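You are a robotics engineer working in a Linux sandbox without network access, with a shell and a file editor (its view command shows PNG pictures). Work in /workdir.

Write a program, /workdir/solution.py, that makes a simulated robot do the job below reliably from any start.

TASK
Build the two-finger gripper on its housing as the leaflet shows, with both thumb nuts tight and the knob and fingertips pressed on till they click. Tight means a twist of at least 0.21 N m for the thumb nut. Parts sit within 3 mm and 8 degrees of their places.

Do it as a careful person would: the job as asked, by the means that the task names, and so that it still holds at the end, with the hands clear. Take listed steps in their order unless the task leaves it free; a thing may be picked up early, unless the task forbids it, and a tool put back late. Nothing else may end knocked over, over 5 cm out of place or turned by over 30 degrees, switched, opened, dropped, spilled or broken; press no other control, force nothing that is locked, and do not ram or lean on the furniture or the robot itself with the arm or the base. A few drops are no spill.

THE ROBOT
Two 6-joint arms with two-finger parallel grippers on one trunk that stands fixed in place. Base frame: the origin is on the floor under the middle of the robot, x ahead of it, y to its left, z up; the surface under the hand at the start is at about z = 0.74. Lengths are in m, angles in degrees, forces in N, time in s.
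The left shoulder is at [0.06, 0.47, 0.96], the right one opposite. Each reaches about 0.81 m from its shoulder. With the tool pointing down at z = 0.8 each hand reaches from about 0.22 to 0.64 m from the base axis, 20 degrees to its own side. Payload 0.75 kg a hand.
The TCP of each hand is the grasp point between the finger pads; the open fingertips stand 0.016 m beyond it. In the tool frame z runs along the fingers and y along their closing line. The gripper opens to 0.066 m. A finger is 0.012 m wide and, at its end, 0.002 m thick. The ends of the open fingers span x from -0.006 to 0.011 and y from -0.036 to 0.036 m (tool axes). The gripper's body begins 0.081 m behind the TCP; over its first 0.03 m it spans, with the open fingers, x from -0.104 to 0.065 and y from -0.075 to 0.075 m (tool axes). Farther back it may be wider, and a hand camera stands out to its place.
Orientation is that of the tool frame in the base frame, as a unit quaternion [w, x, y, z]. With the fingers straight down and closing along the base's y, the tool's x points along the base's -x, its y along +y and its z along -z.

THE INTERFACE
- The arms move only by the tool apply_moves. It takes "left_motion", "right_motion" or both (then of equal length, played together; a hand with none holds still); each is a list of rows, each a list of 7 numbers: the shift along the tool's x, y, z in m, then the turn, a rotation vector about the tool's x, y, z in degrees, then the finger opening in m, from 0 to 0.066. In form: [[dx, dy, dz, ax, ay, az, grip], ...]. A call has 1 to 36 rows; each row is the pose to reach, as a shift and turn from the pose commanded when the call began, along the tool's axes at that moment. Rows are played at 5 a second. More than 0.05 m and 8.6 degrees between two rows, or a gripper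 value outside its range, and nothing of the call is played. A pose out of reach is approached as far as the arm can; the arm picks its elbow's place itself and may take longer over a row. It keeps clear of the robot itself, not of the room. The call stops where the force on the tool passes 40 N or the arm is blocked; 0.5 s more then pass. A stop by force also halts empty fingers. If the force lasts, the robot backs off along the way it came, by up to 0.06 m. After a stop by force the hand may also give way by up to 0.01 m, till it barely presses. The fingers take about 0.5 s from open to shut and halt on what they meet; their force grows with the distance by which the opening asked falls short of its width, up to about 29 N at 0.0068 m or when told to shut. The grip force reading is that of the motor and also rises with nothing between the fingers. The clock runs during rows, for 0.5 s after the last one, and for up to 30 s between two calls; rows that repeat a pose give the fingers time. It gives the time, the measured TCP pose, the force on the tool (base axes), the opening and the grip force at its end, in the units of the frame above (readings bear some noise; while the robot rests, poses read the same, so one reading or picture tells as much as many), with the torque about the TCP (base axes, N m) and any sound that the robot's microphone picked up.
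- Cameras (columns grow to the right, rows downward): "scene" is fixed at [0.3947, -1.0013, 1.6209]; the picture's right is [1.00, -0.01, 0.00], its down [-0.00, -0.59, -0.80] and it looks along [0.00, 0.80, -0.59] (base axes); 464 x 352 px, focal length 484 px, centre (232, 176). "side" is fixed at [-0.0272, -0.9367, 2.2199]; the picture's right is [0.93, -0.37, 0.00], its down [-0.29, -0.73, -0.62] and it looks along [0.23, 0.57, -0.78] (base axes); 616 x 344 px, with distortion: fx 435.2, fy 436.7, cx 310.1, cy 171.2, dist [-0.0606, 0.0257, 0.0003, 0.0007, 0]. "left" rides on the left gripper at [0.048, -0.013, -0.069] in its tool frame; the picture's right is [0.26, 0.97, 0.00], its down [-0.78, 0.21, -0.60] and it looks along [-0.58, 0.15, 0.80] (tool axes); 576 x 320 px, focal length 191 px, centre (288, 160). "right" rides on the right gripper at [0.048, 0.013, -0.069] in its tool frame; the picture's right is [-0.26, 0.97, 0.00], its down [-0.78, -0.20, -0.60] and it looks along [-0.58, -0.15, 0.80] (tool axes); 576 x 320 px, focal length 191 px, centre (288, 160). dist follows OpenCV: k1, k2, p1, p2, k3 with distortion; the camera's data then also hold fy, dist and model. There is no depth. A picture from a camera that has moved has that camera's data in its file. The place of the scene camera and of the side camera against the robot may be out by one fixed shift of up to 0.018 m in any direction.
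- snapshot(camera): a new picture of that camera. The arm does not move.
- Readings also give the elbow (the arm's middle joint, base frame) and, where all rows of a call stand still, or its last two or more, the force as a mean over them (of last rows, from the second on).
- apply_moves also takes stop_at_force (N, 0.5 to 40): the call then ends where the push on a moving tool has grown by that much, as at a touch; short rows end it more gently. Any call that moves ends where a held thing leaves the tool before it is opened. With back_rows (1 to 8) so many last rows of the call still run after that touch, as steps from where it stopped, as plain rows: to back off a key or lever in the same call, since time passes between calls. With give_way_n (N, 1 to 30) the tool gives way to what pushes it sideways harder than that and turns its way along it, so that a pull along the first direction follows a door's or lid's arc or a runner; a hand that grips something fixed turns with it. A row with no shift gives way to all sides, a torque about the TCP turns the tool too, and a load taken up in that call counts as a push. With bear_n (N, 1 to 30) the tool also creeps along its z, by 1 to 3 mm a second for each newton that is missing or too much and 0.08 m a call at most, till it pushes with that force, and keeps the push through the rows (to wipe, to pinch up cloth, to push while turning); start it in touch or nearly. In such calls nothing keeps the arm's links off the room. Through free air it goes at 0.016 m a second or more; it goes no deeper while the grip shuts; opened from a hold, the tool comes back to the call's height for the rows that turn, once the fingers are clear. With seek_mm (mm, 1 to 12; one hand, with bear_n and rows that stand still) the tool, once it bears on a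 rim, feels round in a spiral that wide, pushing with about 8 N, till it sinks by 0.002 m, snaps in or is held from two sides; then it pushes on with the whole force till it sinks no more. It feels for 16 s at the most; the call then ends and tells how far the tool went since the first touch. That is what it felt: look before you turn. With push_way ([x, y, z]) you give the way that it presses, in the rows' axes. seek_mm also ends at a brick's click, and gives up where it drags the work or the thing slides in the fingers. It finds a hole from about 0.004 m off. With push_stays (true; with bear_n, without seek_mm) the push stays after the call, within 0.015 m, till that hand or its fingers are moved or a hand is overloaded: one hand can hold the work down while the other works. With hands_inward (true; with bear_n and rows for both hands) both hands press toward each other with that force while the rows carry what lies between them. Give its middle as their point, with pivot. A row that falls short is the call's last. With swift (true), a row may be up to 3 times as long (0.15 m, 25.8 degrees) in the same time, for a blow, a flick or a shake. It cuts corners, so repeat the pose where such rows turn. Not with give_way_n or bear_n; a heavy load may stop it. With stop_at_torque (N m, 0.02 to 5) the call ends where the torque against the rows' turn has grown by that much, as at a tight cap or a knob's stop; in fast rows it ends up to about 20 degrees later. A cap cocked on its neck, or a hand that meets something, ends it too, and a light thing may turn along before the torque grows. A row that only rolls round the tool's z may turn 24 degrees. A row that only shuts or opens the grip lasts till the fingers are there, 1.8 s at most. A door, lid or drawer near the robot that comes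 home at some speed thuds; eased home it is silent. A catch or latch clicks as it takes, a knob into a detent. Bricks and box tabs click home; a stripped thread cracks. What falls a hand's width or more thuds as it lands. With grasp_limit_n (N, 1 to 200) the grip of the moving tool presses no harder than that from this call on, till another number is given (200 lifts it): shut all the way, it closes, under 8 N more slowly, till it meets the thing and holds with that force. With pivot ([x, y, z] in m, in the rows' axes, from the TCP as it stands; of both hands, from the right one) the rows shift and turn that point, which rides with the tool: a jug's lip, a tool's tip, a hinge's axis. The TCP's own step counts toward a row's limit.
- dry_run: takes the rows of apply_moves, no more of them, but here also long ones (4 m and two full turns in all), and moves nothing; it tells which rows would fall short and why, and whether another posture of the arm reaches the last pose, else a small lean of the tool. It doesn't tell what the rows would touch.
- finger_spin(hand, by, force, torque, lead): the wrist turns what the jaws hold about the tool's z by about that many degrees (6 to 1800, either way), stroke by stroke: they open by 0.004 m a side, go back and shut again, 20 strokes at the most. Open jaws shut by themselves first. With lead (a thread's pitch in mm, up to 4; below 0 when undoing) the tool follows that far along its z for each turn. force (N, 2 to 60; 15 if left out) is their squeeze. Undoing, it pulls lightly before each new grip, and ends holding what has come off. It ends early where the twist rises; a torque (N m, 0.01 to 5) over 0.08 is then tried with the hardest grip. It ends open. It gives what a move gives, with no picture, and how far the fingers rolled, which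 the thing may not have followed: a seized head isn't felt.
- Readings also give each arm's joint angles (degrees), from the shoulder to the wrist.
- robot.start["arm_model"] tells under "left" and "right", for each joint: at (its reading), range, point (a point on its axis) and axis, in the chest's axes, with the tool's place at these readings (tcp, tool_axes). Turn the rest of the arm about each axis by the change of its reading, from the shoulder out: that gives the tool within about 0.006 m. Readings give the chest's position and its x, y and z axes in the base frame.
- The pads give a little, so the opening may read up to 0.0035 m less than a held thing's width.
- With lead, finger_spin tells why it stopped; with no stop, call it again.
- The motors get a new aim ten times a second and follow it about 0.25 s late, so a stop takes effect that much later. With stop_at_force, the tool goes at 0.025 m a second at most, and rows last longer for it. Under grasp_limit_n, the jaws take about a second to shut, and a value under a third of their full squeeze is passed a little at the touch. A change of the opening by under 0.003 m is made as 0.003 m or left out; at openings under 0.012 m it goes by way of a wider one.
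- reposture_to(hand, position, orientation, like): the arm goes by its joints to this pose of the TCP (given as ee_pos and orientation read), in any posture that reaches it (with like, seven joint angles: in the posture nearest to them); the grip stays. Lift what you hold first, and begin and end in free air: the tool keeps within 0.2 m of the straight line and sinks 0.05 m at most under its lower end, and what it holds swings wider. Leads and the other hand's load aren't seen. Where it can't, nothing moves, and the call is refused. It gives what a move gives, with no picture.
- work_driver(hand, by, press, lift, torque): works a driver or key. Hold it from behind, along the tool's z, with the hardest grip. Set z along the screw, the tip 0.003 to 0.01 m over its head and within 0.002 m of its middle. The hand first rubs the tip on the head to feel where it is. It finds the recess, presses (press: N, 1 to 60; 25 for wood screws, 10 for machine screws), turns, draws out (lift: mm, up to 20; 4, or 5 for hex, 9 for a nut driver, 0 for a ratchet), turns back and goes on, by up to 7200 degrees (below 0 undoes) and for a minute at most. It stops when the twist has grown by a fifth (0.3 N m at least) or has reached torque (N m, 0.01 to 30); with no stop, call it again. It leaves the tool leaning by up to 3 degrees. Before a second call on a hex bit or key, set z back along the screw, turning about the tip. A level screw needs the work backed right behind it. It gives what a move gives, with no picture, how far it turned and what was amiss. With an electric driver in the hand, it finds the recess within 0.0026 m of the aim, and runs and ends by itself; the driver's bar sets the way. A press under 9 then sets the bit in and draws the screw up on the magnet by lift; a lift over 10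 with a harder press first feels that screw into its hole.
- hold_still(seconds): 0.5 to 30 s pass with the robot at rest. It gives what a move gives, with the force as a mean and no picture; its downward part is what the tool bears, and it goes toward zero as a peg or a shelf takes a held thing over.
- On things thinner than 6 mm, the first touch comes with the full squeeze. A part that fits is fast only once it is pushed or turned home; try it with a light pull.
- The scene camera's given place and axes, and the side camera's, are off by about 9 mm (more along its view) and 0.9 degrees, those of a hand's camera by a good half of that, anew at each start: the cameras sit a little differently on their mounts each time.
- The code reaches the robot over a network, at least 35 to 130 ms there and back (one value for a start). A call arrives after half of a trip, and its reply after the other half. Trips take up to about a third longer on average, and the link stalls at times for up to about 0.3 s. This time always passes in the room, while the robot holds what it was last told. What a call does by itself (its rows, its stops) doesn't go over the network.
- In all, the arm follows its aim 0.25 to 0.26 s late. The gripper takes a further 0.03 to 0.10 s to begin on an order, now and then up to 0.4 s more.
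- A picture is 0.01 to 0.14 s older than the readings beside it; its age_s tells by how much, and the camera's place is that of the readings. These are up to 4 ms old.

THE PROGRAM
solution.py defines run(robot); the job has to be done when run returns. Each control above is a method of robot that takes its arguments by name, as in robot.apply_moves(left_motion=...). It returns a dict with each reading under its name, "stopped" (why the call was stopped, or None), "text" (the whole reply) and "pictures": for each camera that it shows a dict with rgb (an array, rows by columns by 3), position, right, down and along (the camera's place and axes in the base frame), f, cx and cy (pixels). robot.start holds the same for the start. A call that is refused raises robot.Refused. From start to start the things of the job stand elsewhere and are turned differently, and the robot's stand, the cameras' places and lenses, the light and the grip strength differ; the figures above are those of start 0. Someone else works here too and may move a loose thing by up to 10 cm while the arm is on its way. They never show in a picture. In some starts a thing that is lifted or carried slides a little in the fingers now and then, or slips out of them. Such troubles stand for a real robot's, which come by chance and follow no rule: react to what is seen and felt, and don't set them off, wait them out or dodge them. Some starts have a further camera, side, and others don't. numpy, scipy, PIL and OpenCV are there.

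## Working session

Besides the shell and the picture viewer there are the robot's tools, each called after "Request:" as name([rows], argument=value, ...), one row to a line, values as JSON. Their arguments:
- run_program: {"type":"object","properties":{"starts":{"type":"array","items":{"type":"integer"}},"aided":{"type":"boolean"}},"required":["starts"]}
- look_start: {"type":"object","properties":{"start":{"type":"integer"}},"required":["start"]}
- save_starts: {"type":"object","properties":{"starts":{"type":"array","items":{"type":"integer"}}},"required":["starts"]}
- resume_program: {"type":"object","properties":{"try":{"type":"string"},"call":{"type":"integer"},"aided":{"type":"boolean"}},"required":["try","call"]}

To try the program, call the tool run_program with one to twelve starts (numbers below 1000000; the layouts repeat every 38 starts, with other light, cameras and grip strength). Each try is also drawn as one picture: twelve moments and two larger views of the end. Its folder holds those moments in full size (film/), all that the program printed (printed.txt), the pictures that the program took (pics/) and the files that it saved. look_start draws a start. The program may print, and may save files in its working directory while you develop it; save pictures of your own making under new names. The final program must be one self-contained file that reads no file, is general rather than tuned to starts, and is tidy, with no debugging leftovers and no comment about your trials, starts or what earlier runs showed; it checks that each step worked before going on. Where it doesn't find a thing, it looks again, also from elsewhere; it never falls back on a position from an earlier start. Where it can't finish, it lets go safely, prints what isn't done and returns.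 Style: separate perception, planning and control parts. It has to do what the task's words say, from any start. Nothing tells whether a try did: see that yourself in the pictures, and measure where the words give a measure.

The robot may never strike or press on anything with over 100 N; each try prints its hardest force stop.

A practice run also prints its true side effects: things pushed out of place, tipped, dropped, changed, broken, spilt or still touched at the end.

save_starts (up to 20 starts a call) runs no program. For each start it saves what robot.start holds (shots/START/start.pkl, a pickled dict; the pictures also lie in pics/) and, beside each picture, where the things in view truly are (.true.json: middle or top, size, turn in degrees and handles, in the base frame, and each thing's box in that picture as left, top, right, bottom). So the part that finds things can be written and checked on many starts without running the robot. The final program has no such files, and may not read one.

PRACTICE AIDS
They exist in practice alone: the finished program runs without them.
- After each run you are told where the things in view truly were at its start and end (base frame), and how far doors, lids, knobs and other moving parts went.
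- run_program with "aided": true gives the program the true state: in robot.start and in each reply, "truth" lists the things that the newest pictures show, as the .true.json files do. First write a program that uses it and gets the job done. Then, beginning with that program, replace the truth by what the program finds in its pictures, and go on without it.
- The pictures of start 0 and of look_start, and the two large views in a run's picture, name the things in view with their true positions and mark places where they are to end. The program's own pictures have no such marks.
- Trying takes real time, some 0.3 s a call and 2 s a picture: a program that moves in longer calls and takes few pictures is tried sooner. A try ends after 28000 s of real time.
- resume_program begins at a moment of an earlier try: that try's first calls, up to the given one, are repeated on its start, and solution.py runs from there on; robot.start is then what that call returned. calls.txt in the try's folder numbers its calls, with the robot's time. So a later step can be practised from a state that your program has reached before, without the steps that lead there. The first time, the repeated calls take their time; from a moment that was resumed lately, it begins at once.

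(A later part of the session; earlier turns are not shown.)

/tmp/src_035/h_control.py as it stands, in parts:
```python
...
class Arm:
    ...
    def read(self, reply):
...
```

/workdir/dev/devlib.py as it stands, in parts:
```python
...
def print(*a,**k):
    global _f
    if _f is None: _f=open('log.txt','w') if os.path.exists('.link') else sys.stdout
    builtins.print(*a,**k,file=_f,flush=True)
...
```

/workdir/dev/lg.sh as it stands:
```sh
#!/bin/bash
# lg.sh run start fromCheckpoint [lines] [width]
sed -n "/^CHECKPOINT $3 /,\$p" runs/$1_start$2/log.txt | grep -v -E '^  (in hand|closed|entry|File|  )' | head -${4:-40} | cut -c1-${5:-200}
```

Request:
run_program(starts=[38,26,43,47,48,49,50,51,52,53,54,55])

```text
start 38: the program ran to its end; ended at 1360 s after 1020 calls; force stops 0; side effects: none; picture: runs/035_start38/film.png
truly, at the start (base frame, m): gripper housing middle [0.418, 0.128, 0.792], turned -162.0 degrees; motor middle [0.27, 0.315, 0.772], turned 71.0 degrees; driver board middle [0.555, 0.332, 0.756], turned -167.0 degrees; capacitor middle [0.235, 0.185, 0.756], turned 51.0 degrees; rack guide middle [0.313, 0.436, 0.755], turned -145.0 degrees; gripper cover middle [0.472, 0.342, 0.744], turned -115.0 degrees; pinion middle [0.43, -0.168, 0.76], turned -56.0 degrees; guide bush middle [0.463, -0.274, 0.748], turned 49.0 degrees; dowel pin middle [0.244, 0.126, 0.753], turned 17.0 degrees; toothed rack middle [0.606, -0.286, 0.76], turned -117.0 degrees; thick washer middle [0.268, -0.019, 0.766], turned -94.0 degrees; gripper finger middle [0.205, 0.042, 0.772], turned -136.0 degrees; dowel pin middle [0.317, 0.257, 0.753], turned -46.0 degrees; toothed rack middle [0.292, -0.247, 0.76], turned 130.0 degrees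; thick washer middle [0.265, -0.065, 0.766], turned -94.0 degrees; gripper finger middle [0.492, 0.002, 0.772], turned 168.0 degrees
truly, at the end (base frame, m): gripper housing middle [0.417, 0.128, 0.792], turned -162.0 degrees; motor middle [0.417, 0.128, 0.799], turned 89.0 degrees; driver board middle [0.447, 0.137, 0.79], turned -162.0 degrees; capacitor middle [0.39, 0.119, 0.79], turned -172.0 degrees; rack guide middle [0.418, 0.128, 0.809], turned -162.0 degrees; gripper cover middle [0.417, 0.128, 0.828], turned -162.0 degrees; pinion middle [0.417, 0.128, 0.831], turned -6.0 degrees; guide bush middle [0.417, 0.128, 0.833], turned 123.0 degrees; dowel pin middle [0.471, 0.126, 0.794], turned -180.0 degrees; toothed rack middle [0.415, 0.135, 0.831], turned 18.0 degrees; thick washer middle [0.357, 0.109, 0.834], turned -102.0 degrees; gripper finger middle [0.394, 0.12, 0.866], turned -162.0 degrees; dowel pin middle [0.365, 0.13, 0.794], turned -103.0 degrees; toothed rack middle [0.421, 0.121, 0.831], turned -162.0 degrees; thick washer middle [0.477, 0.148, 0.834], turned -100.0 degrees; gripper finger middle [0.441, 0.136, 0.866], turned 18.0 degrees

start 26: the program ran to its end; ended at 1428 s after 1136 calls; force stops 0; side effects: none; picture: runs/035_start26/film.png
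truly, at the start (base frame, m): gripper housing middle [0.494, -0.067, 0.792], turned -88.0 degrees; motor middle [0.613, -0.164, 0.772], turned 113.0 degrees; driver board middle [0.318, 0.142, 0.756], turned -143.0 degrees; capacitor middle [0.509, 0.063, 0.756], turned -155.0 degrees; rack guide middle [0.402, 0.355, 0.755], turned 0.0 degrees; gripper cover middle [0.577, 0.287, 0.744], turned -174.0 degrees; pinion middle [0.405, 0.146, 0.76], turned -42.0 degrees; guide bush middle [0.471, -0.438, 0.748], turned -164.0 degrees; dowel pin middle [0.29, -0.051, 0.753], turned 8.0 degrees; toothed rack middle [0.584, 0.122, 0.76], turned -82.0 degrees; thick washer middle [0.404, -0.059, 0.766], turned -89.0 degrees; gripper finger middle [0.573, -0.323, 0.772], turned 88.0 degrees; dowel pin middle [0.468, 0.25, 0.753], turned -67.0 degrees; toothed rack middle [0.431, -0.245, 0.76], turned -86.0 degrees; thick washer middle [0.405, -0.105, 0.766], turned -89.0 degrees; gripper finger middle [0.601, 0.029, 0.772], turned 151.0 degrees
truly, at the end (base frame, m): gripper housing middle [0.494, -0.067, 0.792], turned -88.0 degrees; motor middle [0.494, -0.067, 0.799], turned 6.0 degrees; driver board middle [0.493, -0.036, 0.79], turned 92.0 degrees; capacitor middle [0.495, -0.096, 0.79], turned -159.0 degrees; rack guide middle [0.494, -0.067, 0.809], turned -88.0 degrees; gripper cover middle [0.494, -0.067, 0.828], turned 92.0 degrees; pinion middle [0.494, -0.067, 0.831], turned -166.0 degrees; guide bush middle [0.494, -0.067, 0.833], turned -162.0 degrees; dowel pin middle [0.478, -0.117, 0.794], turned -80.0 degrees; toothed rack middle [0.487, -0.067, 0.831], turned 92.0 degrees; thick washer middle [0.492, -0.005, 0.834], turned -74.0 degrees; gripper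 finger middle [0.496, -0.092, 0.866], turned -88.0 degrees; dowel pin middle [0.51, -0.016, 0.794], turned 174.0 degrees; toothed rack middle [0.502, -0.067, 0.831], turned -88.0 degrees; thick washer middle [0.496, -0.13, 0.834], turned -73.0 degrees; gripper finger middle [0.493, -0.042, 0.866], turned 92.0 degrees

start 43: the program ran to its end; ended at 1286 s after 994 calls; force stops 0; side effects: none; picture: runs/035_start43/film.png
truly, at the start (base frame, m): gripper housing middle [0.468, 0.001, 0.792], turned 105.0 degrees; motor middle [0.234, 0.205, 0.772], turned 131.0 degrees; driver board middle [0.331, 0.274, 0.756], turned -35.0 degrees; capacitor middle [0.318, 0.18, 0.756], turned -172.0 degrees; rack guide middle [0.369, 0.456, 0.755], turned 154.0 degrees; gripper cover middle [0.49, 0.225, 0.744], turned -173.0 degrees; pinion middle [0.331, -0.032, 0.76], turned -35.0 degrees; guide bush middle [0.207, -0.159, 0.748], turned 10.0 degrees; dowel pin middle [0.547, 0.165, 0.753], turned -59.0 degrees; toothed rack middle [0.429, -0.308, 0.76], turned -12.0 degrees; thick washer middle [0.248, -0.03, 0.766], turned -79.0 degrees; gripper finger middle [0.513, -0.292, 0.772], turned -3.0 degrees; dowel pin middle [0.317, 0.029, 0.753], turned -132.0 degrees; toothed rack middle [0.475, -0.233, 0.76], turned 27.0 degrees; thick washer middle [0.257, -0.076, 0.766], turned -79.0 degrees; gripper finger middle [0.351, -0.226, 0.772], turned -115.0 degrees
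truly, at the end (base frame, m): gripper housing middle [0.467, 0.001, 0.792], turned 105.0 degrees; motor middle [0.467, 0.001, 0.799], turned -141.0 degrees; rack guide middle [0.467, 0.001, 0.809], turned -75.0 degrees; gripper cover middle [0.467, 0.001, 0.828], turned 105.0 degrees; pinion middle [0.467, 0.001, 0.831], turned -24.0 degrees; toothed rack middle [0.474, 0.004, 0.831], turned -75.0 degrees; gripper finger middle [0.461, 0.025, 0.866], turned 104.0 degrees; dowel pin middle [0.471, 0.054, 0.794], turned -88.0 degrees; toothed rack middle [0.46, -0.001, 0.831], turned 104.0 degrees; thick washer middle [0.483, -0.06, 0.834], turned -90.0 degrees; gripper finger middle [0.473, -0.022, 0.866], turned -75.0 degrees; pinion knob middle [0.467, 0.001, 0.85], turned 22.0 degrees; thumb nut middle [0.483, -0.06, 0.848], turned 56.0 degrees; fingertip middle [0.471, -0.016, 0.897], turned -76.0 degrees; thumb nut middle [0.451, 0.062, 0.848], turned -17.0 degrees; fingertip middle [0.463, 0.019, 0.897], turned 104.0 degrees

start 47: the program ran to its end; ended at 1625 s after 1216 calls; force stops 0; side effects: none; picture: runs/035_start47/film.png
truly, at the start (base frame, m): gripper housing middle [0.454, 0.053, 0.792], turned -91.0 degrees; motor middle [0.449, 0.385, 0.772], turned -78.0 degrees; driver board middle [0.354, 0.108, 0.756], turned -157.0 degrees; capacitor middle [0.341, 0.329, 0.756], turned -170.0 degrees; rack guide middle [0.42, 0.24, 0.755], turned -1.0 degrees; gripper cover middle [0.573, 0.274, 0.744], turned -84.0 degrees; pinion middle [0.271, -0.111, 0.76], turned -20.0 degrees; guide bush middle [0.503, -0.097, 0.748], turned -134.0 degrees; dowel pin middle [0.428, -0.087, 0.753], turned -62.0 degrees; toothed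 rack middle [0.49, -0.301, 0.76], turned -40.0 degrees; thick washer middle [0.296, 0.135, 0.766], turned -84.0 degrees; gripper finger middle [0.362, 0.039, 0.772], turned -80.0 degrees; dowel pin middle [0.346, -0.001, 0.753], turned -115.0 degrees; toothed rack middle [0.332, -0.293, 0.76], turned -119.0 degrees; thick washer middle [0.3, 0.09, 0.766], turned -84.0 degrees; gripper finger middle [0.624, -0.314, 0.772], turned -49.0 degrees
truly, at the end (base frame, m): gripper housing middle [0.453, 0.052, 0.792], turned -91.0 degrees; motor middle [0.453, 0.052, 0.799], turned -124.0 degrees; driver board middle [0.454, 0.083, 0.79], turned 89.0 degrees; capacitor middle [0.453, 0.022, 0.79], turned -111.0 degrees; rack guide middle [0.454, 0.052, 0.809], turned -91.0 degrees; gripper cover middle [0.453, 0.052, 0.828], turned -91.0 degrees; pinion middle [0.453, 0.052, 0.831], turned 11.0 degrees; guide bush middle [0.454, 0.052, 0.833], turned -136.0 degrees; dowel pin middle [0.472, 0.102, 0.794], turned 163.0 degrees; toothed rack middle [0.462, 0.052, 0.831], turned -91.0 degrees; thick washer middle [0.452, -0.011, 0.834], turned -121.0 degrees; gripper finger middle [0.453, 0.027, 0.866], turned -91.0 degrees; dowel pin middle [0.434, 0.002, 0.794], turned -86.0 degrees; toothed rack middle [0.446, 0.052, 0.831], turned 89.0 degrees; thick washer middle [0.455, 0.115, 0.834], turned 41.0 degrees; gripper finger middle [0.454, 0.077, 0.866], turned 89.0 degrees

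start 48: the program ran to its end; ended at 1568 s after 1253 calls; force stops 0; side effects: none; picture: runs/035_start48/film.png
truly, at the start (base frame, m): gripper housing middle [0.483, 0.074, 0.792], turned 145.0 degrees; motor middle [0.302, 0.491, 0.772], turned -125.0 degrees; driver board middle [0.257, 0.136, 0.756], turned -83.0 degrees; capacitor middle [0.391, 0.225, 0.756], turned 7.0 degrees; rack guide middle [0.438, 0.376, 0.755], turned -85.0 degrees; gripper cover middle [0.588, 0.327, 0.744], turned 110.0 degrees; pinion middle [0.409, -0.221, 0.76], turned 115.0 degrees; guide bush middle [0.505, -0.246, 0.748], turned -28.0 degrees; dowel pin middle [0.461, 0.237, 0.753], turned -35.0 degrees; toothed rack middle [0.603, -0.069, 0.76], turned 12.0 degrees; thick washer middle [0.319, 0.066, 0.766], turned -90.0 degrees; gripper finger middle [0.628, -0.219, 0.772], turned 67.0 degrees; dowel pin middle [0.343, 0.348, 0.753], turned -92.0 degrees; toothed rack middle [0.586, -0.275, 0.76], turned 174.0 degrees; thick washer middle [0.319, 0.02, 0.766], turned -90.0 degrees; gripper finger middle [0.49, -0.18, 0.772], turned -125.0 degrees
truly, at the end (base frame, m): gripper housing middle [0.484, 0.076, 0.792], turned 146.0 degrees; motor middle [0.484, 0.076, 0.799], turned 82.0 degrees; driver board middle [0.509, 0.058, 0.79], turned -34.0 degrees; rack guide middle [0.484, 0.076, 0.809], turned -34.0 degrees; gripper cover middle [0.485, 0.076, 0.828], turned 146.0 degrees; pinion middle [0.484, 0.076, 0.831], turned 170.0 degrees; guide bush middle [0.484, 0.076, 0.833], turned 59.0 degrees; toothed rack middle [0.488, 0.082, 0.831], turned -34.0 degrees; thick washer middle [0.536, 0.04, 0.834], turned -124.0 degrees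; gripper finger middle [0.504, 0.062, 0.866], turned -34.0 degrees; toothed rack middle [0.48, 0.069, 0.831], turned 146.0 degrees; thick washer middle [0.432, 0.111, 0.834], turned -79.0 degrees; gripper finger middle [0.463, 0.089, 0.866], turned 146.0 degrees; pinion knob middle [0.484, 0.076, 0.85], turned 58.0 degrees; thumb nut middle [0.536, 0.04, 0.848], turned -80.0 degrees; fingertip middle [0.499, 0.065, 0.897], turned 146.0 degrees

start 49: the program ran to its end; ended at 1514 s after 1206 calls; force stops 0; side effects: none; picture: runs/035_start49/film.png
truly, at the start (base frame, m): gripper housing middle [0.522, 0.027, 0.792], turned -117.0 degrees; motor middle [0.316, 0.147, 0.772], turned 7.0 degrees; driver board middle [0.302, 0.23, 0.756], turned -125.0 degrees; capacitor middle [0.269, 0.374, 0.756], turned 51.0 degrees; rack guide middle [0.466, 0.23, 0.755], turned -83.0 degrees; gripper cover middle [0.573, 0.258, 0.744], turned -80.0 degrees; pinion middle [0.391, -0.365, 0.76], turned 34.0 degrees; guide bush middle [0.251, -0.208, 0.748], turned 152.0 degrees; dowel pin middle [0.332, -0.011, 0.753], turned 0.0 degrees; toothed rack middle [0.36, -0.08, 0.76], turned 105.0 degrees; thick washer middle [0.266, -0.041, 0.766], turned -88.0 degrees; gripper finger middle [0.535, -0.331, 0.772], turned 151.0 degrees; dowel pin middle [0.412, 0.103, 0.753], turned 156.0 degrees; toothed rack middle [0.449, -0.423, 0.76], turned 5.0 degrees; thick washer middle [0.268, -0.087, 0.766], turned -88.0 degrees; gripper finger middle [0.414, -0.302, 0.772], turned -94.0 degrees
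truly, at the end (base frame, m): gripper housing middle [0.521, 0.028, 0.792], turned -116.0 degrees; motor middle [0.522, 0.028, 0.799], turned 26.0 degrees; driver board middle [0.534, 0.056, 0.79], turned 64.0 degrees; capacitor middle [0.508, 0.002, 0.79], turned -94.0 degrees; rack guide middle [0.522, 0.028, 0.809], turned -116.0 degrees; gripper cover middle [0.522, 0.028, 0.828], turned -116.0 degrees; pinion middle [0.522, 0.028, 0.831], turned -63.0 degrees; guide bush middle [0.522, 0.028, 0.833], turned 34.0 degrees; dowel pin middle [0.484, -0.009, 0.794], turned 4.0 degrees; toothed rack middle [0.528, 0.024, 0.831], turned -115.0 degrees; thick washer middle [0.494, -0.029, 0.834], turned -116.0 degrees; gripper finger middle [0.511, 0.005, 0.866], turned -114.0 degrees; dowel pin middle [0.559, 0.065, 0.794], turned 99.0 degrees; toothed rack middle [0.514, 0.031, 0.831], turned 65.0 degrees; thick washer middle [0.549, 0.084, 0.834], turned -56.0 degrees; gripper finger middle [0.532, 0.05, 0.866], turned 64.0 degrees

start 50: the program ran to its end; ended at 1411 s after 1137 calls; force stops 0; side effects: none; picture: runs/035_start50/film.png
truly, at the start (base frame, m): gripper housing middle [0.458, -0.099, 0.792], turned 64.0 degrees; motor middle [0.588, -0.03, 0.772], turned 111.0 degrees; driver board middle [0.439, 0.039, 0.756], turned 69.0 degrees; capacitor middle [0.322, 0.075, 0.756], turned -132.0 degrees; rack guide middle [0.412, 0.287, 0.755], turned 68.0 degrees; gripper cover middle [0.581, 0.13, 0.744], turned -94.0 degrees; pinion middle [0.313, -0.198, 0.76], turned -68.0 degrees; guide bush middle [0.341, -0.337, 0.748], turned -150.0 degrees; dowel pin middle [0.382, 0.1, 0.753], turned 4.0 degrees; toothed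 rack middle [0.34, -0.422, 0.76], turned -79.0 degrees; thick washer middle [0.31, -0.069, 0.766], turned -90.0 degrees; gripper finger middle [0.581, -0.358, 0.772], turned -96.0 degrees; dowel pin middle [0.446, 0.093, 0.753], turned -34.0 degrees; toothed rack middle [0.412, -0.306, 0.76], turned -28.0 degrees; thick washer middle [0.31, -0.115, 0.766], turned -90.0 degrees; gripper finger middle [0.254, -0.112, 0.772], turned -106.0 degrees
truly, at the end (base frame, m): gripper housing middle [0.458, -0.098, 0.792], turned 64.0 degrees; motor middle [0.458, -0.099, 0.799], turned 21.0 degrees; driver board middle [0.444, -0.126, 0.79], turned 64.0 degrees; capacitor middle [0.471, -0.072, 0.79], turned -143.0 degrees; rack guide middle [0.458, -0.098, 0.809], turned 64.0 degrees; gripper cover middle [0.458, -0.099, 0.828], turned 64.0 degrees; pinion middle [0.458, -0.099, 0.831], turned -66.0 degrees; guide bush middle [0.458, -0.099, 0.833], turned -131.0 degrees; dowel pin middle [0.496, -0.061, 0.794], turned 23.0 degrees; toothed rack middle [0.464, -0.103, 0.831], turned -116.0 degrees; thick washer middle [0.486, -0.042, 0.834], turned -116.0 degrees; gripper finger middle [0.469, -0.077, 0.866], turned 64.0 degrees; dowel pin middle [0.42, -0.135, 0.794], turned 105.0 degrees; toothed rack middle [0.452, -0.096, 0.831], turned 64.0 degrees; thick washer middle [0.43, -0.155, 0.834], turned -132.0 degrees; gripper finger middle [0.446, -0.122, 0.866], turned -116.0 degrees

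start 51: the program ran to its end; ended at 1444 s after 1210 calls; force stops 0; side effects: none; picture: runs/035_start51/film.png
truly, at the start (base frame, m): gripper housing middle [0.413, 0.126, 0.792], turned -88.0 degrees; motor middle [0.235, 0.307, 0.772], turned 116.0 degrees; driver board middle [0.322, 0.332, 0.756], turned -9.0 degrees; capacitor middle [0.492, 0.218, 0.756], turned 173.0 degrees; rack guide middle [0.397, 0.372, 0.755], turned -73.0 degrees; gripper cover middle [0.531, 0.349, 0.744], turned -95.0 degrees; pinion middle [0.225, -0.036, 0.76], turned -60.0 degrees; guide bush middle [0.624, -0.209, 0.748], turned -51.0 degrees; dowel pin middle [0.523, 0.138, 0.753], turned 92.0 degrees; toothed rack middle [0.228, -0.129, 0.76], turned 105.0 degrees; thick washer middle [0.236, 0.148, 0.766], turned -75.0 degrees; gripper finger middle [0.347, -0.13, 0.772], turned -30.0 degrees; dowel pin middle [0.458, -0.013, 0.753], turned 113.0 degrees; toothed rack middle [0.356, -0.194, 0.76], turned -6.0 degrees; thick washer middle [0.248, 0.104, 0.766], turned -75.0 degrees; gripper finger middle [0.438, -0.124, 0.772], turned -79.0 degrees
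truly, at the end (base frame, m): gripper housing middle [0.413, 0.125, 0.792], turned -88.0 degrees; motor middle [0.413, 0.125, 0.799], turned 73.0 degrees; driver board middle [0.412, 0.156, 0.79], turned -88.0 degrees; capacitor middle [0.414, 0.096, 0.79], turned 129.0 degrees; rack guide middle [0.413, 0.125, 0.809], turned -88.0 degrees; gripper cover middle [0.413, 0.126, 0.828], turned -88.0 degrees; pinion middle [0.413, 0.126, 0.831], turned 92.0 degrees; guide bush middle [0.413, 0.126, 0.833], turned 145.0 degrees; dowel pin middle [0.397, 0.075, 0.794], turned 79.0 degrees; toothed rack middle [0.405, 0.126, 0.831], turned 92.0 degrees; thick washer middle [0.411, 0.188, 0.834], turned 62.0 degrees; gripper finger middle [0.414, 0.101, 0.866], turned -88.0 degrees; dowel pin middle [0.429, 0.176, 0.794], turned -125.0 degrees; toothed rack middle [0.421, 0.126, 0.831], turned -88.0 degrees; thick washer middle [0.415, 0.063, 0.834], turned 62.0 degrees; gripper finger middle [0.412, 0.152, 0.866], turned 92.0 degrees

start 52: the program ran to its end; ended at 1360 s after 1058 calls; force stops 0; side effects: none; picture: runs/035_start52/film.png
truly, at the start (base frame, m): gripper housing middle [0.47, -0.034, 0.792], turned -90.0 degrees; motor middle [0.397, 0.232, 0.772], turned -42.0 degrees; driver board middle [0.251, 0.068, 0.756], turned -30.0 degrees; capacitor middle [0.255, -0.091, 0.756], turned 59.0 degrees; rack guide middle [0.484, 0.157, 0.755], turned -88.0 degrees; gripper cover middle [0.613, 0.188, 0.744], turned 90.0 degrees; pinion middle [0.406, -0.253, 0.76], turned 20.0 degrees; guide bush middle [0.517, -0.166, 0.748], turned -4.0 degrees; dowel pin middle [0.251, -0.035, 0.753], turned -143.0 degrees; toothed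 rack middle [0.486, -0.236, 0.76], turned -106.0 degrees; thick washer middle [0.316, -0.036, 0.766], turned -91.0 degrees; gripper finger middle [0.456, -0.438, 0.772], turned -77.0 degrees; dowel pin middle [0.326, 0.148, 0.753], turned -27.0 degrees; toothed rack middle [0.547, -0.347, 0.76], turned 180.0 degrees; thick washer middle [0.315, -0.082, 0.766], turned -91.0 degrees; gripper finger middle [0.352, -0.185, 0.772], turned -168.0 degrees
truly, at the end (base frame, m): gripper housing middle [0.469, -0.033, 0.792], turned -89.0 degrees; motor middle [0.469, -0.033, 0.799], turned -12.0 degrees; driver board middle [0.469, -0.002, 0.79], turned -89.0 degrees; capacitor middle [0.47, -0.062, 0.79], turned 29.0 degrees; rack guide middle [0.469, -0.033, 0.809], turned -89.0 degrees; gripper cover middle [0.469, -0.033, 0.828], turned 91.0 degrees; guide bush middle [0.469, -0.033, 0.833], turned -15.0 degrees; dowel pin middle [0.452, -0.083, 0.794], turned -98.0 degrees; toothed rack middle [0.461, -0.034, 0.831], turned 91.0 degrees; thick washer middle [0.47, -0.096, 0.834], turned -104.0 degrees; gripper finger middle [0.469, -0.01, 0.866], turned 91.0 degrees; dowel pin middle [0.486, 0.017, 0.794], turned -73.0 degrees; toothed rack middle [0.477, -0.034, 0.831], turned -89.0 degrees; thick washer middle [0.468, 0.03, 0.834], turned -74.0 degrees; gripper finger middle [0.469, -0.059, 0.866], turned -89.0 degrees; pinion knob middle [0.469, -0.034, 0.85], turned -106.0 degrees

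start 53: the program ran to its end; ended at 1334 s after 1011 calls; force stops 0; side effects: none; picture: runs/035_start53/film.png
truly, at the start (base frame, m): gripper housing middle [0.396, 0.038, 0.792], turned -90.0 degrees; motor middle [0.288, 0.251, 0.772], turned -119.0 degrees; driver board middle [0.36, 0.454, 0.756], turned -9.0 degrees; capacitor middle [0.199, 0.27, 0.756], turned -19.0 degrees; rack guide middle [0.334, 0.349, 0.755], turned -9.0 degrees; gripper cover middle [0.479, 0.238, 0.744], turned -98.0 degrees; pinion middle [0.395, 0.205, 0.76], turned 32.0 degrees; guide bush middle [0.494, 0.038, 0.748], turned 177.0 degrees; dowel pin middle [0.28, -0.113, 0.753], turned -48.0 degrees; toothed rack middle [0.251, -0.041, 0.76], turned 89.0 degrees; thick washer middle [0.233, 0.099, 0.766], turned -74.0 degrees; gripper finger middle [0.196, -0.106, 0.772], turned -82.0 degrees; dowel pin middle [0.315, 0.056, 0.753], turned 16.0 degrees; toothed rack middle [0.412, -0.12, 0.76], turned -154.0 degrees; thick washer middle [0.246, 0.054, 0.766], turned -74.0 degrees; gripper finger middle [0.561, -0.343, 0.772], turned 4.0 degrees
truly, at the end (base frame, m): gripper housing middle [0.395, 0.038, 0.792], turned -90.0 degrees; motor middle [0.396, 0.038, 0.799], turned -133.0 degrees; driver board middle [0.396, 0.069, 0.79], turned -90.0 degrees; capacitor middle [0.396, 0.009, 0.79], turned 45.0 degrees; rack guide middle [0.396, 0.038, 0.809], turned -90.0 degrees; gripper cover middle [0.395, 0.038, 0.828], turned -90.0 degrees; pinion middle [0.396, 0.038, 0.831], turned 15.0 degrees; guide bush middle [0.395, 0.038, 0.833], turned -153.0 degrees; dowel pin middle [0.378, -0.012, 0.794], turned 27.0 degrees; toothed rack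 middle [0.388, 0.038, 0.831], turned 90.0 degrees; thick washer middle [0.395, 0.101, 0.834], turned 105.0 degrees; gripper finger middle [0.395, 0.062, 0.866], turned 89.0 degrees; dowel pin middle [0.413, 0.088, 0.794], turned 29.0 degrees; toothed rack middle [0.403, 0.039, 0.831], turned -90.0 degrees; thick washer middle [0.395, -0.025, 0.834], turned -180.0 degrees; gripper finger middle [0.396, 0.014, 0.866], turned -90.0 degrees

start 54: the program ran to its end; ended at 1404 s after 1103 calls; force stops 0; side effects: none; picture: runs/035_start54/film.png
truly, at the start (base frame, m): gripper housing middle [0.456, 0.032, 0.792], turned 1.0 degrees; motor middle [0.52, 0.451, 0.772], turned -147.0 degrees; driver board middle [0.4, 0.366, 0.756], turned -97.0 degrees; capacitor middle [0.31, 0.28, 0.756], turned 45.0 degrees; rack guide middle [0.392, 0.208, 0.755], turned -95.0 degrees; gripper cover middle [0.501, 0.29, 0.744], turned 82.0 degrees; pinion middle [0.455, -0.323, 0.76], turned 154.0 degrees; guide bush middle [0.46, -0.078, 0.748], turned 26.0 degrees; dowel pin middle [0.328, 0.106, 0.753], turned -137.0 degrees; toothed rack middle [0.331, -0.191, 0.76], turned 150.0 degrees; thick washer middle [0.268, 0.039, 0.766], turned -96.0 degrees; gripper finger middle [0.345, -0.059, 0.772], turned -81.0 degrees; dowel pin middle [0.615, 0.09, 0.753], turned 147.0 degrees; toothed rack middle [0.537, -0.336, 0.76], turned -73.0 degrees; thick washer middle [0.263, -0.007, 0.766], turned -96.0 degrees; gripper finger middle [0.319, -0.349, 0.772], turned 45.0 degrees
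truly, at the end (base frame, m): gripper housing middle [0.456, 0.042, 0.792], turned 7.0 degrees; motor middle [0.457, 0.042, 0.799], turned -169.0 degrees; driver board middle [0.426, 0.038, 0.79], turned 7.0 degrees; capacitor middle [0.486, 0.046, 0.79], turned -38.0 degrees; rack guide middle [0.457, 0.042, 0.809], turned 7.0 degrees; gripper cover middle [0.457, 0.042, 0.828], turned -173.0 degrees; pinion middle [0.457, 0.042, 0.831], turned 131.0 degrees; guide bush middle [0.457, 0.043, 0.833], turned 2.0 degrees; toothed rack middle [0.457, 0.034, 0.831], turned -173.0 degrees; thick washer middle [0.394, 0.035, 0.834], turned -68.0 degrees; gripper finger middle [0.482, 0.046, 0.866], turned 7.0 degrees; dowel pin middle [0.405, 0.054, 0.794], turned 109.0 degrees; toothed rack middle [0.457, 0.05, 0.831], turned 7.0 degrees; thick washer middle [0.519, 0.05, 0.834], turned -23.0 degrees; gripper finger middle [0.431, 0.038, 0.866], turned -173.0 degrees; pinion knob middle [0.457, 0.042, 0.85], turned -90.0 degrees

start 55: the program ran to its end; ended at 1289 s after 1038 calls; force stops 0; side effects: none; picture: runs/035_start55/film.png
truly, at the start (base frame, m): gripper housing middle [0.45, 0.15, 0.792], turned -90.0 degrees; motor middle [0.248, 0.262, 0.772], turned 73.0 degrees; driver board middle [0.248, 0.154, 0.756], turned 21.0 degrees; capacitor middle [0.385, 0.56, 0.756], turned -119.0 degrees; rack guide middle [0.592, 0.289, 0.755], turned 82.0 degrees; gripper cover middle [0.327, 0.393, 0.744], turned -122.0 degrees; pinion middle [0.451, -0.183, 0.76], turned -63.0 degrees; guide bush middle [0.529, -0.166, 0.748], turned 162.0 degrees; dowel pin middle [0.524, 0.302, 0.753], turned 43.0 degrees; toothed rack middle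 [0.328, -0.175, 0.76], turned 110.0 degrees; thick washer middle [0.31, 0.131, 0.766], turned -90.0 degrees; gripper finger middle [0.363, 0.084, 0.772], turned 98.0 degrees; dowel pin middle [0.484, 0.309, 0.753], turned -113.0 degrees; toothed rack middle [0.573, 0.137, 0.76], turned -81.0 degrees; thick washer middle [0.31, 0.085, 0.766], turned -90.0 degrees; gripper finger middle [0.464, -0.115, 0.772], turned -156.0 degrees
truly, at the end (base frame, m): gripper housing middle [0.45, 0.15, 0.792], turned -90.0 degrees; motor middle [0.45, 0.15, 0.799], turned 58.0 degrees; driver board middle [0.45, 0.181, 0.79], turned 90.0 degrees; capacitor middle [0.45, 0.12, 0.79], turned 151.0 degrees; rack guide middle [0.45, 0.15, 0.809], turned 90.0 degrees; gripper cover middle [0.45, 0.151, 0.828], turned 90.0 degrees; pinion middle [0.45, 0.151, 0.831], turned -39.0 degrees; guide bush middle [0.45, 0.151, 0.833], turned -165.0 degrees; dowel pin middle [0.432, 0.1, 0.794], turned 29.0 degrees; toothed rack middle [0.443, 0.151, 0.831], turned 90.0 degrees; thick washer middle [0.45, 0.213, 0.834], turned -75.0 degrees; gripper finger middle [0.451, 0.125, 0.866], turned -90.0 degrees; dowel pin middle [0.468, 0.2, 0.794], turned -173.0 degrees; thick washer middle [0.449, 0.087, 0.834], turned -60.0 degrees; gripper finger middle [0.45, 0.176, 0.866], turned 90.0 degrees; pinion knob middle [0.45, 0.151, 0.85], turned -163.0 degrees
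```

```bash
cd /workdir && python3 dev/sum.py 035 '!,SLID,LEFT,THUD,seek,q' | cut -c1-700; for s in 38 26 43 47 48 49 50 51 52 53 54 55; do echo "$s: $(tail -1 runs/035_start$s/log.txt) $(cat runs/035_start$s/printed.txt | tr '\n' ' ' | cut -c1-200) T: $(grep -o 'tighten [0-9.]*' runs/035_start$s/log.txt | cut -d' ' -f2 | tr '\n' ' ') OH: $(grep OVERH runs/035_start$s/log.txt | awk '{print $2}' | tr '\n' ' ') snaps $(grep -c 'call.*snap' runs/035_start$s/log.txt)"; done
```

```text
== 035_start26 ['END 20 real 2998 s, cpu 209 s']
  2 motor R22 cant 0 0 !motor is not where it was MOVE motor R36 cant 0 0 motor R8 cant 0 0
  4 dowel pin L29 cant 0 0 q-1.00
  17 MOVE finger L36 cant -5 -10 SLID(0.59>0.69 2.7,2.9,-5) finger R22 cant 0 0 D-0.1
== 035_start38 ['END 20 real 3103 s, cpu 280 s']
== 035_start43 ['END 20 real 2678 s, cpu 146 s']
  18 fingertip R29 cant 0 0 seek
== 035_start47 ['END 20 real 3656 s, cpu 292 s']
  0 driver board L0 cant 0 0 seek
  12 washer R15 cant 0 0 SLID(0.49>0.68 0.1,1.0,30) D8.9 !washer has shifted too far i washer L15 cant 0 0 D2.2
  13 washer L22 cant 0 0 SLID(0.60>0.81 -0.6,0.1,10) D3.0 D2.6
  15 thumb nut R43 cant 0 0 !housing is not where it was D6.7 T0.34
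  18 fingertip R29 cant 0 0 SLID(0.62>0.78 -0.5,0.2,5)
== 035_start48 ['END 20 real 3453 s, cpu 270 s']
  1 capacitor L0 cant 0 0 !capacitor is not where it wa capacitor L0 cant 0 0 seek
== 035_start49 ['END 20 real 3458 s, cpu 231 s']
  4 dowel pin L22 cant 0 0 seek q-1.00
  18 fingertip R29 cant 0 0 seek
== 035_start50 ['END 20 real 3239 s, cpu 276 s']
  12 washer R15 cant 0 0 SLID(0.50>0.74 -1.0,0.5,20) D4.3 D8.8 D3.9
== 035_start51 ['END 20 real 3206 s, cpu 248 s']
== 035_start52 ['END 20 real 3150 s, cpu 223 s']
  10 guide bush R15 cant 0 0 seek
  11 knob R15 cant 0 0 seek
== 035_start53 ['END 20 real 3065 s, cpu 301 s']
  1 capacitor L-15 cant 0 0 seek
  17 finger L-8 cant 0 0 !fingers did not close on fin finger L-8 cant 0 0 D-0.9
== 035_start54 ['END 20 real 3228 s, cpu 275 s']
  14 thumb nut L22 cant 0 0 D5.5 D6.1 !housing is not where it was T0.31
== 035_start55 ['END 20 real 2921 s, cpu 220 s']
  11 knob L0 cant 0 0 seek
  18 fingertip L15 cant 0 0 seek
38: END 20 real 3103 s, cpu 280 s  T: 0.31 0.33  OH: -0.6 0.1  snaps 3
26: END 20 real 2998 s, cpu 209 s  T: 0.36 0.37  OH: 0.3 -0.4  snaps 3
43: END 20 real 2678 s, cpu 146 s  T: 0.33 0.33  OH: 0.5 1.0  snaps 3
47: END 20 real 3656 s, cpu 292 s  T: 0.30 0.34  OH: 0.4 -0.3  snaps 3
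48: END 20 real 3453 s, cpu 270 s  T: 0.33 0.30  OH: -0.2 -1.8 -0.5  snaps 3
49: END 20 real 3458 s, cpu 231 s  T: 0.33 0.31  OH: 0.4 0.7  snaps 3
50: END 20 real 3239 s, cpu 276 s  T: 0.30 0.34  OH: -0.3 -1.4  snaps 3
51: END 20 real 3206 s, cpu 248 s  T: 0.33 0.38  OH: 0.4 -0.8  snaps 3
52: END 20 real 3150 s, cpu 223 s  T: 0.36 0.41  OH: 1.1 0.9  snaps 3
53: END 20 real 3065 s, cpu 301 s  T: 0.32 0.34  OH: -0.5 2.0 0.7  snaps 3
54: END 20 real 3228 s, cpu 275 s  T: 0.31 0.34  OH: 0.7 -1.4  snaps 3
55: END 20 real 2921 s, cpu 220 s  T: 0.37 0.33  OH: 0.2 -0.5  snaps 3
```

```bash
cd /workdir && dev/lg.sh 035 54 14 50 260 | grep -v "see #.*housing 0.[6-9]" | head -40; echo ----; dev/lg.sh 035 47 12 40 260 | head -40
```

```text
CHECKPOINT 14 call 588
INSTALL thumb nut left lean 22 cant 0 0 w 0.027 cost 4.1 t 692
  see #132 [-0.85  0.5  -0.76] 
  see #133 [-0.44  0.08 -0.12] 
  see #134 [-0.05 -0.03  0.23] thumb nu 0.69
  lower 7.1/-0(0.1,-0.2)2 6.5/2(0.8,-0.6)7 5.5/3(1.7,-1.1)13
  DOWN [ 1.67 -1.44  5.54 -0.05 -0.05 -0.1 ]
  rise short [ 0.86 -4.97 11.71 -1.18 -0.93 -0.26]
  CAUGHT housing 0.42
  lower 5.8/1(1.3,3.0)-2 5.9/4(1.8,3.0)10
  DOWN [ 1.42 -0.49  6.14  0.28  0.17 -0.7 ]
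  first stroke 64 [-14.7  11.6  -2. ] [-0.1  -0.29  0.08] 
  SEATED thumb nut [-0.03 -0.07  6.15] 0.72
STROKES left 36 [  0. -88.]
  see #141 [-0.7  -0.9   0.55] 
  stroke 88 gap 6.4 [ 0.62  2.33 -0.77] [-6.5  3.8  1.1] [ 0.   -0.11  0.14] g 26.6 
  stroke 88 gap 6.1 [ 1.04  2.86 -1.73] [-4.8  0.9 -0.4] [-0.03 -0.16  0.1 ] g 26.6 
  stroke 88 gap 5.8 [ 1.21  2.73 -0.99] [-3.9  0.1 -0.2] [-0.02 -0.08  0.06] g 26.3 
  see #145 [ 0.01 -0.09  0.05] 
  stroke 88 gap 5.5 [ 0.75  1.82 -1.28] [-4.8  1.3  0.3] [0.14 0.06 0.06] g 26.3 
  see #146 [-0.01 -0.   -0.09] 
  stroke 88 gap 5.1 [ 0.87  1.3  -2.38] [-4.3  1.1  0.9] [0.02 0.02 0.09] g 26.3 
  see #147 [ 0.04 -0.07  0.06] 
  stroke 88 gap 4.7 [ 1.02  1.56 -0.03] [-3.7 -1.3 -0.2] [ 0.04 -0.24  0.1 ] g 26.3 
  stroke 88 gap 4.5 [ 0.98  1.68 -1.13] [-8.   3.3  0.8] [-0.13 -0.29  0.14] g 26.3 
  stroke 88 gap 4.1 [ 0.72  1.93 -2.79] [-3.8 -0.1  0.3] [ 0.02 -0.21  0.1 ] g 26.3 
  stroke 88 gap 3.8 [ 0.99  1.03 -2.21] [-5.2  1.3  0.5] [ 0.06 -0.17  0.09] g 26.3 
  stroke 88 gap 3.4 [ 0.76  1.52 -1.16] [-5.2  1.  -0.4] [-0.13 -0.28  0.1 ] g 26.3 
  stroke 88 gap 3.1 [ 1.2   1.6  -0.35] [-3.6 -1.2 -0.2] [-0.04 -0.08  0.11] g 26.3 
  see #153 [ 0.    0.04 -0.06] housing 0.59
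  stroke 88 gap 2.7 [ 0.92  2.82 -2.26] [-6.5  0.7 -0.3] [-0.21 -0.26  0.1 ] g 26.3 
  CAUGHT housing 0.62
  see #154 [-0.04  0.1   0.1 ] housing 0.46
SETBACK the housing is not where it was
  find housing 273 e0.70 c0.70 [461.32  40.32]
REFOUND housing False [-1.35 -0.95 -0.  ]
----
CHECKPOINT 12 call 566
INSTALL washer right lean 15 cant 0 0 w 0.023 cost 2.5 t 688
  see #128 [-0.92  0.52  0.38] housing 0.77
  see #129 [-0.07 -0.19 -0.04] housing 0.80
  SANK -2.4
  see #130 [ 0.13 -0.05  0.04] housing 0.74 washer 0.75
  see #131 [ 0.55 -0.09 -0.26] housing 0.76 washer 0.74
  see #132 [-0.05  0.02 -0.13] housing 0.77 washer 0.72
  lower 11.6/0(-1.0,-0.5)-1 11.5/3(-0.8,-0.2)4 9.0/3(-0.1,0.1)9 8.7/5(-0.2,0.1)8r-3
  SLID 0.49 0.68 [ 0.1  -0.02  1.03 -0.01 29.64  0.  ]
  see #133 [ 0.09 -0.13 -0.12] housing 0.77 washer 0.77
  DOWN [  2.31   2.32   8.86 -20.77  21.15   0.17]
  see #134 [-1.44  0.4   0.43] housing 0.71 washer 0.69
SETBACK the washer has shifted too far in the fingers
  see #135 [ 0.19 -1.65 -1.25] washer 0.73
  lower 4.0/2(-0.1,0.5)9 3.9/5(-0.0,0.4)18r0
  see #136 [ 0.36 -0.11  0.22] 
INSTALL washer left lean 15 cant 0 0 w 0.023 cost 3.5 t 727
  see #137 [-0.76 -0.52  0.99] housing 0.77
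  see #138 [-0.31 -0.03 -0.15] housing 0.79
  see #139 [ 0.16 -0.16 -0.07] housing 0.75 washer 0.79
  see #140 [ 1.24  0.76 -0.52] housing 0.76 washer 0.76
  see #141 [-0.02  0.22 -0.  ] housing 0.83 washer 0.77
  lower 11.0/-0(0.3,-0.2)-0 5.9/-3(-0.2,0.3)2 4.1/1(0.1,-0.3)2 2.1/1(0.2,-0.1)3
  see #142 [ 0.06 -0.08  0.03] housing 0.75 washer 0.78
  DOWN [ 0.24 -0.27  2.16 -0.14 -0.24  0.06]
  see #143  housing 0.76
  SEATED washer [0.   0.04 0.72] 0.73
CHECKPOINT 13 call 639
INSTALL washer left lean 22 cant 0 0 w 0.023 cost 10.1 t 814
  see #144 [-0.8  -0.28  0.31] 
  see #145 [-0.17  0.   -0.23] 
  SANK -2.0
  see #146 [ 0.04 -0.13  0.3 ] washer 0.79
  see #147 [ 0.66  0.49 -0.3 ] housing 0.78 washer 0.78
  see #148 [-0.09  0.1   0.03] housing 0.78 washer 0.76
  lower 11.6/0(-0.5,0.3)3 10.8/2(-0.2,0.1)4 9.5/3(-0.4,-0.0)6 4.3/0(-1.0,0.8)2 2.6/1(-0.3,0.5)4
  SANK -1.8
  SLID 0.60 0.81 [-0.59 -0.03  0.14 -0.03 10.49  0.01]
  see #149 [-0.05 -0.11  0.09] housing 0.76 washer 0.83
```

View /workdir/runs/035_start54/film.png

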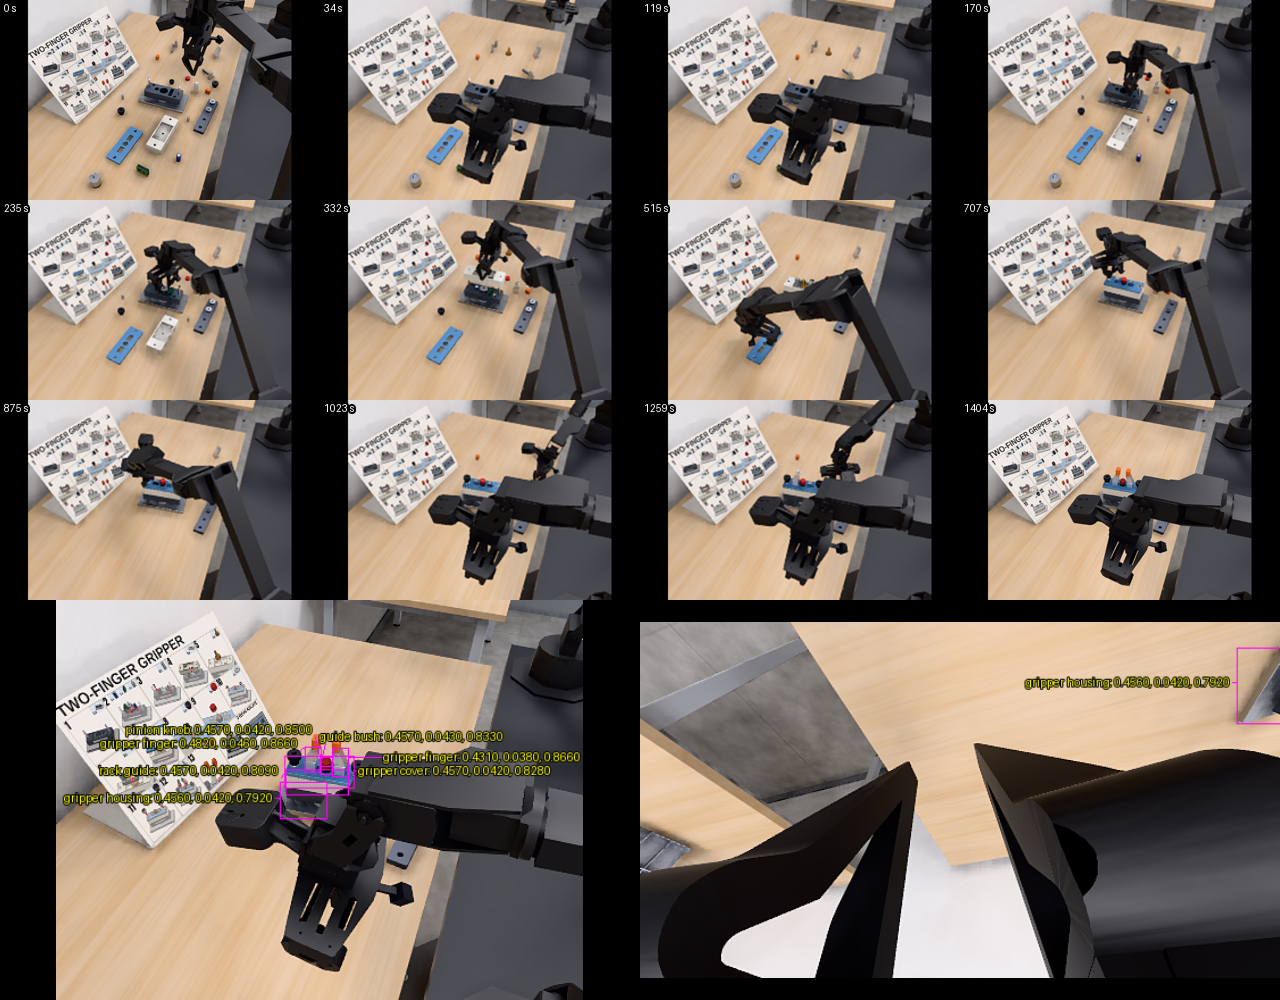

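```bash
cd /workdir && python3 - <<'EOF'
import glob,re
rows=[]
for f in sorted(glob.glob('runs/02[7-9]*/log.txt')+glob.glob('runs/03[015]*/log.txt')):
    L=open(f).read().split('\n'); cur=None
    for i,l in enumerate(L):
        if l.startswith(('INSTALL','MOVE')): cur=l
        if l.startswith('  DOWN') and cur and 'thumb nut' in cur:
            v=[float(x) for x in re.findall(r'-?\d+\.?\d*(?:e-?\d+)?',l)]
            nxt=L[i+1].strip()[:40]
            rows.append((v[2],(v[0]**2+v[1]**2)**.5,(v[3]**2+v[4]**2)**.5,f[5:16],nxt))
print(len(rows))
import numpy as np
z=np.array([r[0] for r in rows]); print(np.percentile(z,[0,5,25,50,75,95,100]))
for r in rows:
    if not r[4].startswith('first') or r[1]>1.5 or r[0]>7.3 or r[0]<4.8: print('%.1f %.1f %.1f'%r[:3],r[3:])
F=[]
for f in sorted(glob.glob('runs/03[015]*/log.txt')):
    for l in open(f):
        if 'first stroke' in l:
            v=[float(x) for x in re.findall(r'-?\d+\.?\d*',l)]; F.append(round(np.hypot(v[1],v[2])))
print(sorted(F))
EOF
for r in 47 50; do dev/lg.sh 035 $r 12 60 200 | grep -E "entry|lower|DOWN|SANK|in hand|closed" | head -12; echo; done
```

```text
86
[4.9    5.4275 6.1725 6.465  6.75   7.2825 7.91  ]
4.9 2.1 0.2 ('027_start11', 'see #159 [-0.16 -0.02  0.03] housing 0.7')
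5.2 1.6 0.1 ('027_start11', 'first stroke 64 [-12.  -14.6   1.8] [ 0.')
6.1 1.5 0.2 ('027_start8/', 'first stroke 72 [-13.2   5.2   2. ] [0.1')
7.3 0.4 0.2 ('030_start18', 'first stroke 128 [-6.4  6.2 -0.8] [-0.28')
7.9 0.5 0.3 ('030_start19', 'first stroke 48 [ -8.  -12.7   0. ] [0.0')
6.2 1.7 0.4 ('030_start20', 'first stroke 40 [ -6.1 -15.4   2.4] [-0.')
6.4 1.5 0.3 ('030_start23', 'first stroke 128 [ -8.2 -16.6   2.4] [ 0')
7.9 0.2 0.8 ('030_start23', 'first stroke 40 [-3.1 -6.4  1.9] [0.21 0')
7.6 0.6 0.3 ('031_start42', 'first stroke 128 [-3.6 -4.4  0.7] [0.16 ')
7.3 0.3 0.4 ('035_start50', 'first stroke 128 [-7.3 -4.8  4.2] [0.03 ')
5.5 2.2 0.1 ('035_start54', 'rise short [ 0.86 -4.97 11.71 -1.18 -0.9')
6.1 1.5 0.3 ('035_start54', 'first stroke 64 [-14.7  11.6  -2. ] [-0.')
[2, 5, 5, 6, 7, 7, 8, 9, 9, 9, 9, 9, 10, 10, 10, 12, 12, 13, 13, 13, 13, 13, 13, 13, 13, 14, 14, 14, 14, 14, 14, 15, 15, 15, 15, 15, 15, 15, 15, 15, 15, 15, 15, 16, 16, 16, 16, 16, 16, 16, 16, 17, 17, 17, 17, 17, 18, 18, 18, 18, 18, 19, 19, 19, 19, 19, 20, 21]
  SANK -2.4
  lower 11.6/0(-1.0,-0.5)-1 11.5/3(-0.8,-0.2)4 9.0/3(-0.1,0.1)9 8.7/5(-0.2,0.1)8r-3
  DOWN [  2.31   2.32   8.86 -20.77  21.15   0.17]
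  lower 4.0/2(-0.1,0.5)9 3.9/5(-0.0,0.4)18r0
  lower 11.0/-0(0.3,-0.2)-0 5.9/-3(-0.2,0.3)2 4.1/1(0.1,-0.3)2 2.1/1(0.2,-0.1)3
  DOWN [ 0.24 -0.27  2.16 -0.14 -0.24  0.06]
  SANK -2.0
  lower 11.6/0(-0.5,0.3)3 10.8/2(-0.2,0.1)4 9.5/3(-0.4,-0.0)6 4.3/0(-1.0,0.8)2 2.6/1(-0.3,0.5)4
  SANK -1.8
  DOWN [-0.24  0.33  3.01  7.9   7.61  0.04]
  lower 9.2/-1(-0.4,0.1)3 5.9/-1(-0.4,0.0)3 2.8/-1(-0.6,0.4)2
  DOWN [-0.73  0.49  2.6   0.1   0.09 -0.3 ]

  SANK -1.6
  lower 11.3/1(0.8,1.1)11 10.4/2(0.8,0.6)8 7.3/2(-0.1,0.1)4 5.5/2(-0.2,-0.3)4 3.9/3(-0.3,-0.2)5
  DOWN [  0.3    0.49   4.33 -14.69  12.63   0.08]
  lower 10.9/0(1.2,0.1)3 10.6/2(0.8,0.3)8 10.2/4(0.8,0.6)9r-3
  DOWN [ 0.1  -0.07  8.83 -0.22  0.2   0.16]
  lower 12.2/0(-0.2,0.4)2 10.0/1(-0.2,0.2)4 7.2/0(-0.1,-0.1)4 4.8/0(-0.5,0.5)3 3.6/2(-0.4,0.2)5
  DOWN [ 0.41  0.23  3.9  -0.15 -0.03 -0.22]
  lower 12.0/1(0.2,0.3)1 9.0/0(0.2,0.3)3 5.9/-0(0.2,0.4)2 3.4/0(0.0,0.5)3
  DOWN [0.21 0.05 3.23 0.12 0.18 0.01]
  lower 7.1/0(0.5,-0.1)-0 7.1/3(0.5,-0.1)-0 6.8/5(0.9,0.3)17r1
  DOWN [ 0.54  0.22  6.52 -0.08  0.09 -0.15]
```

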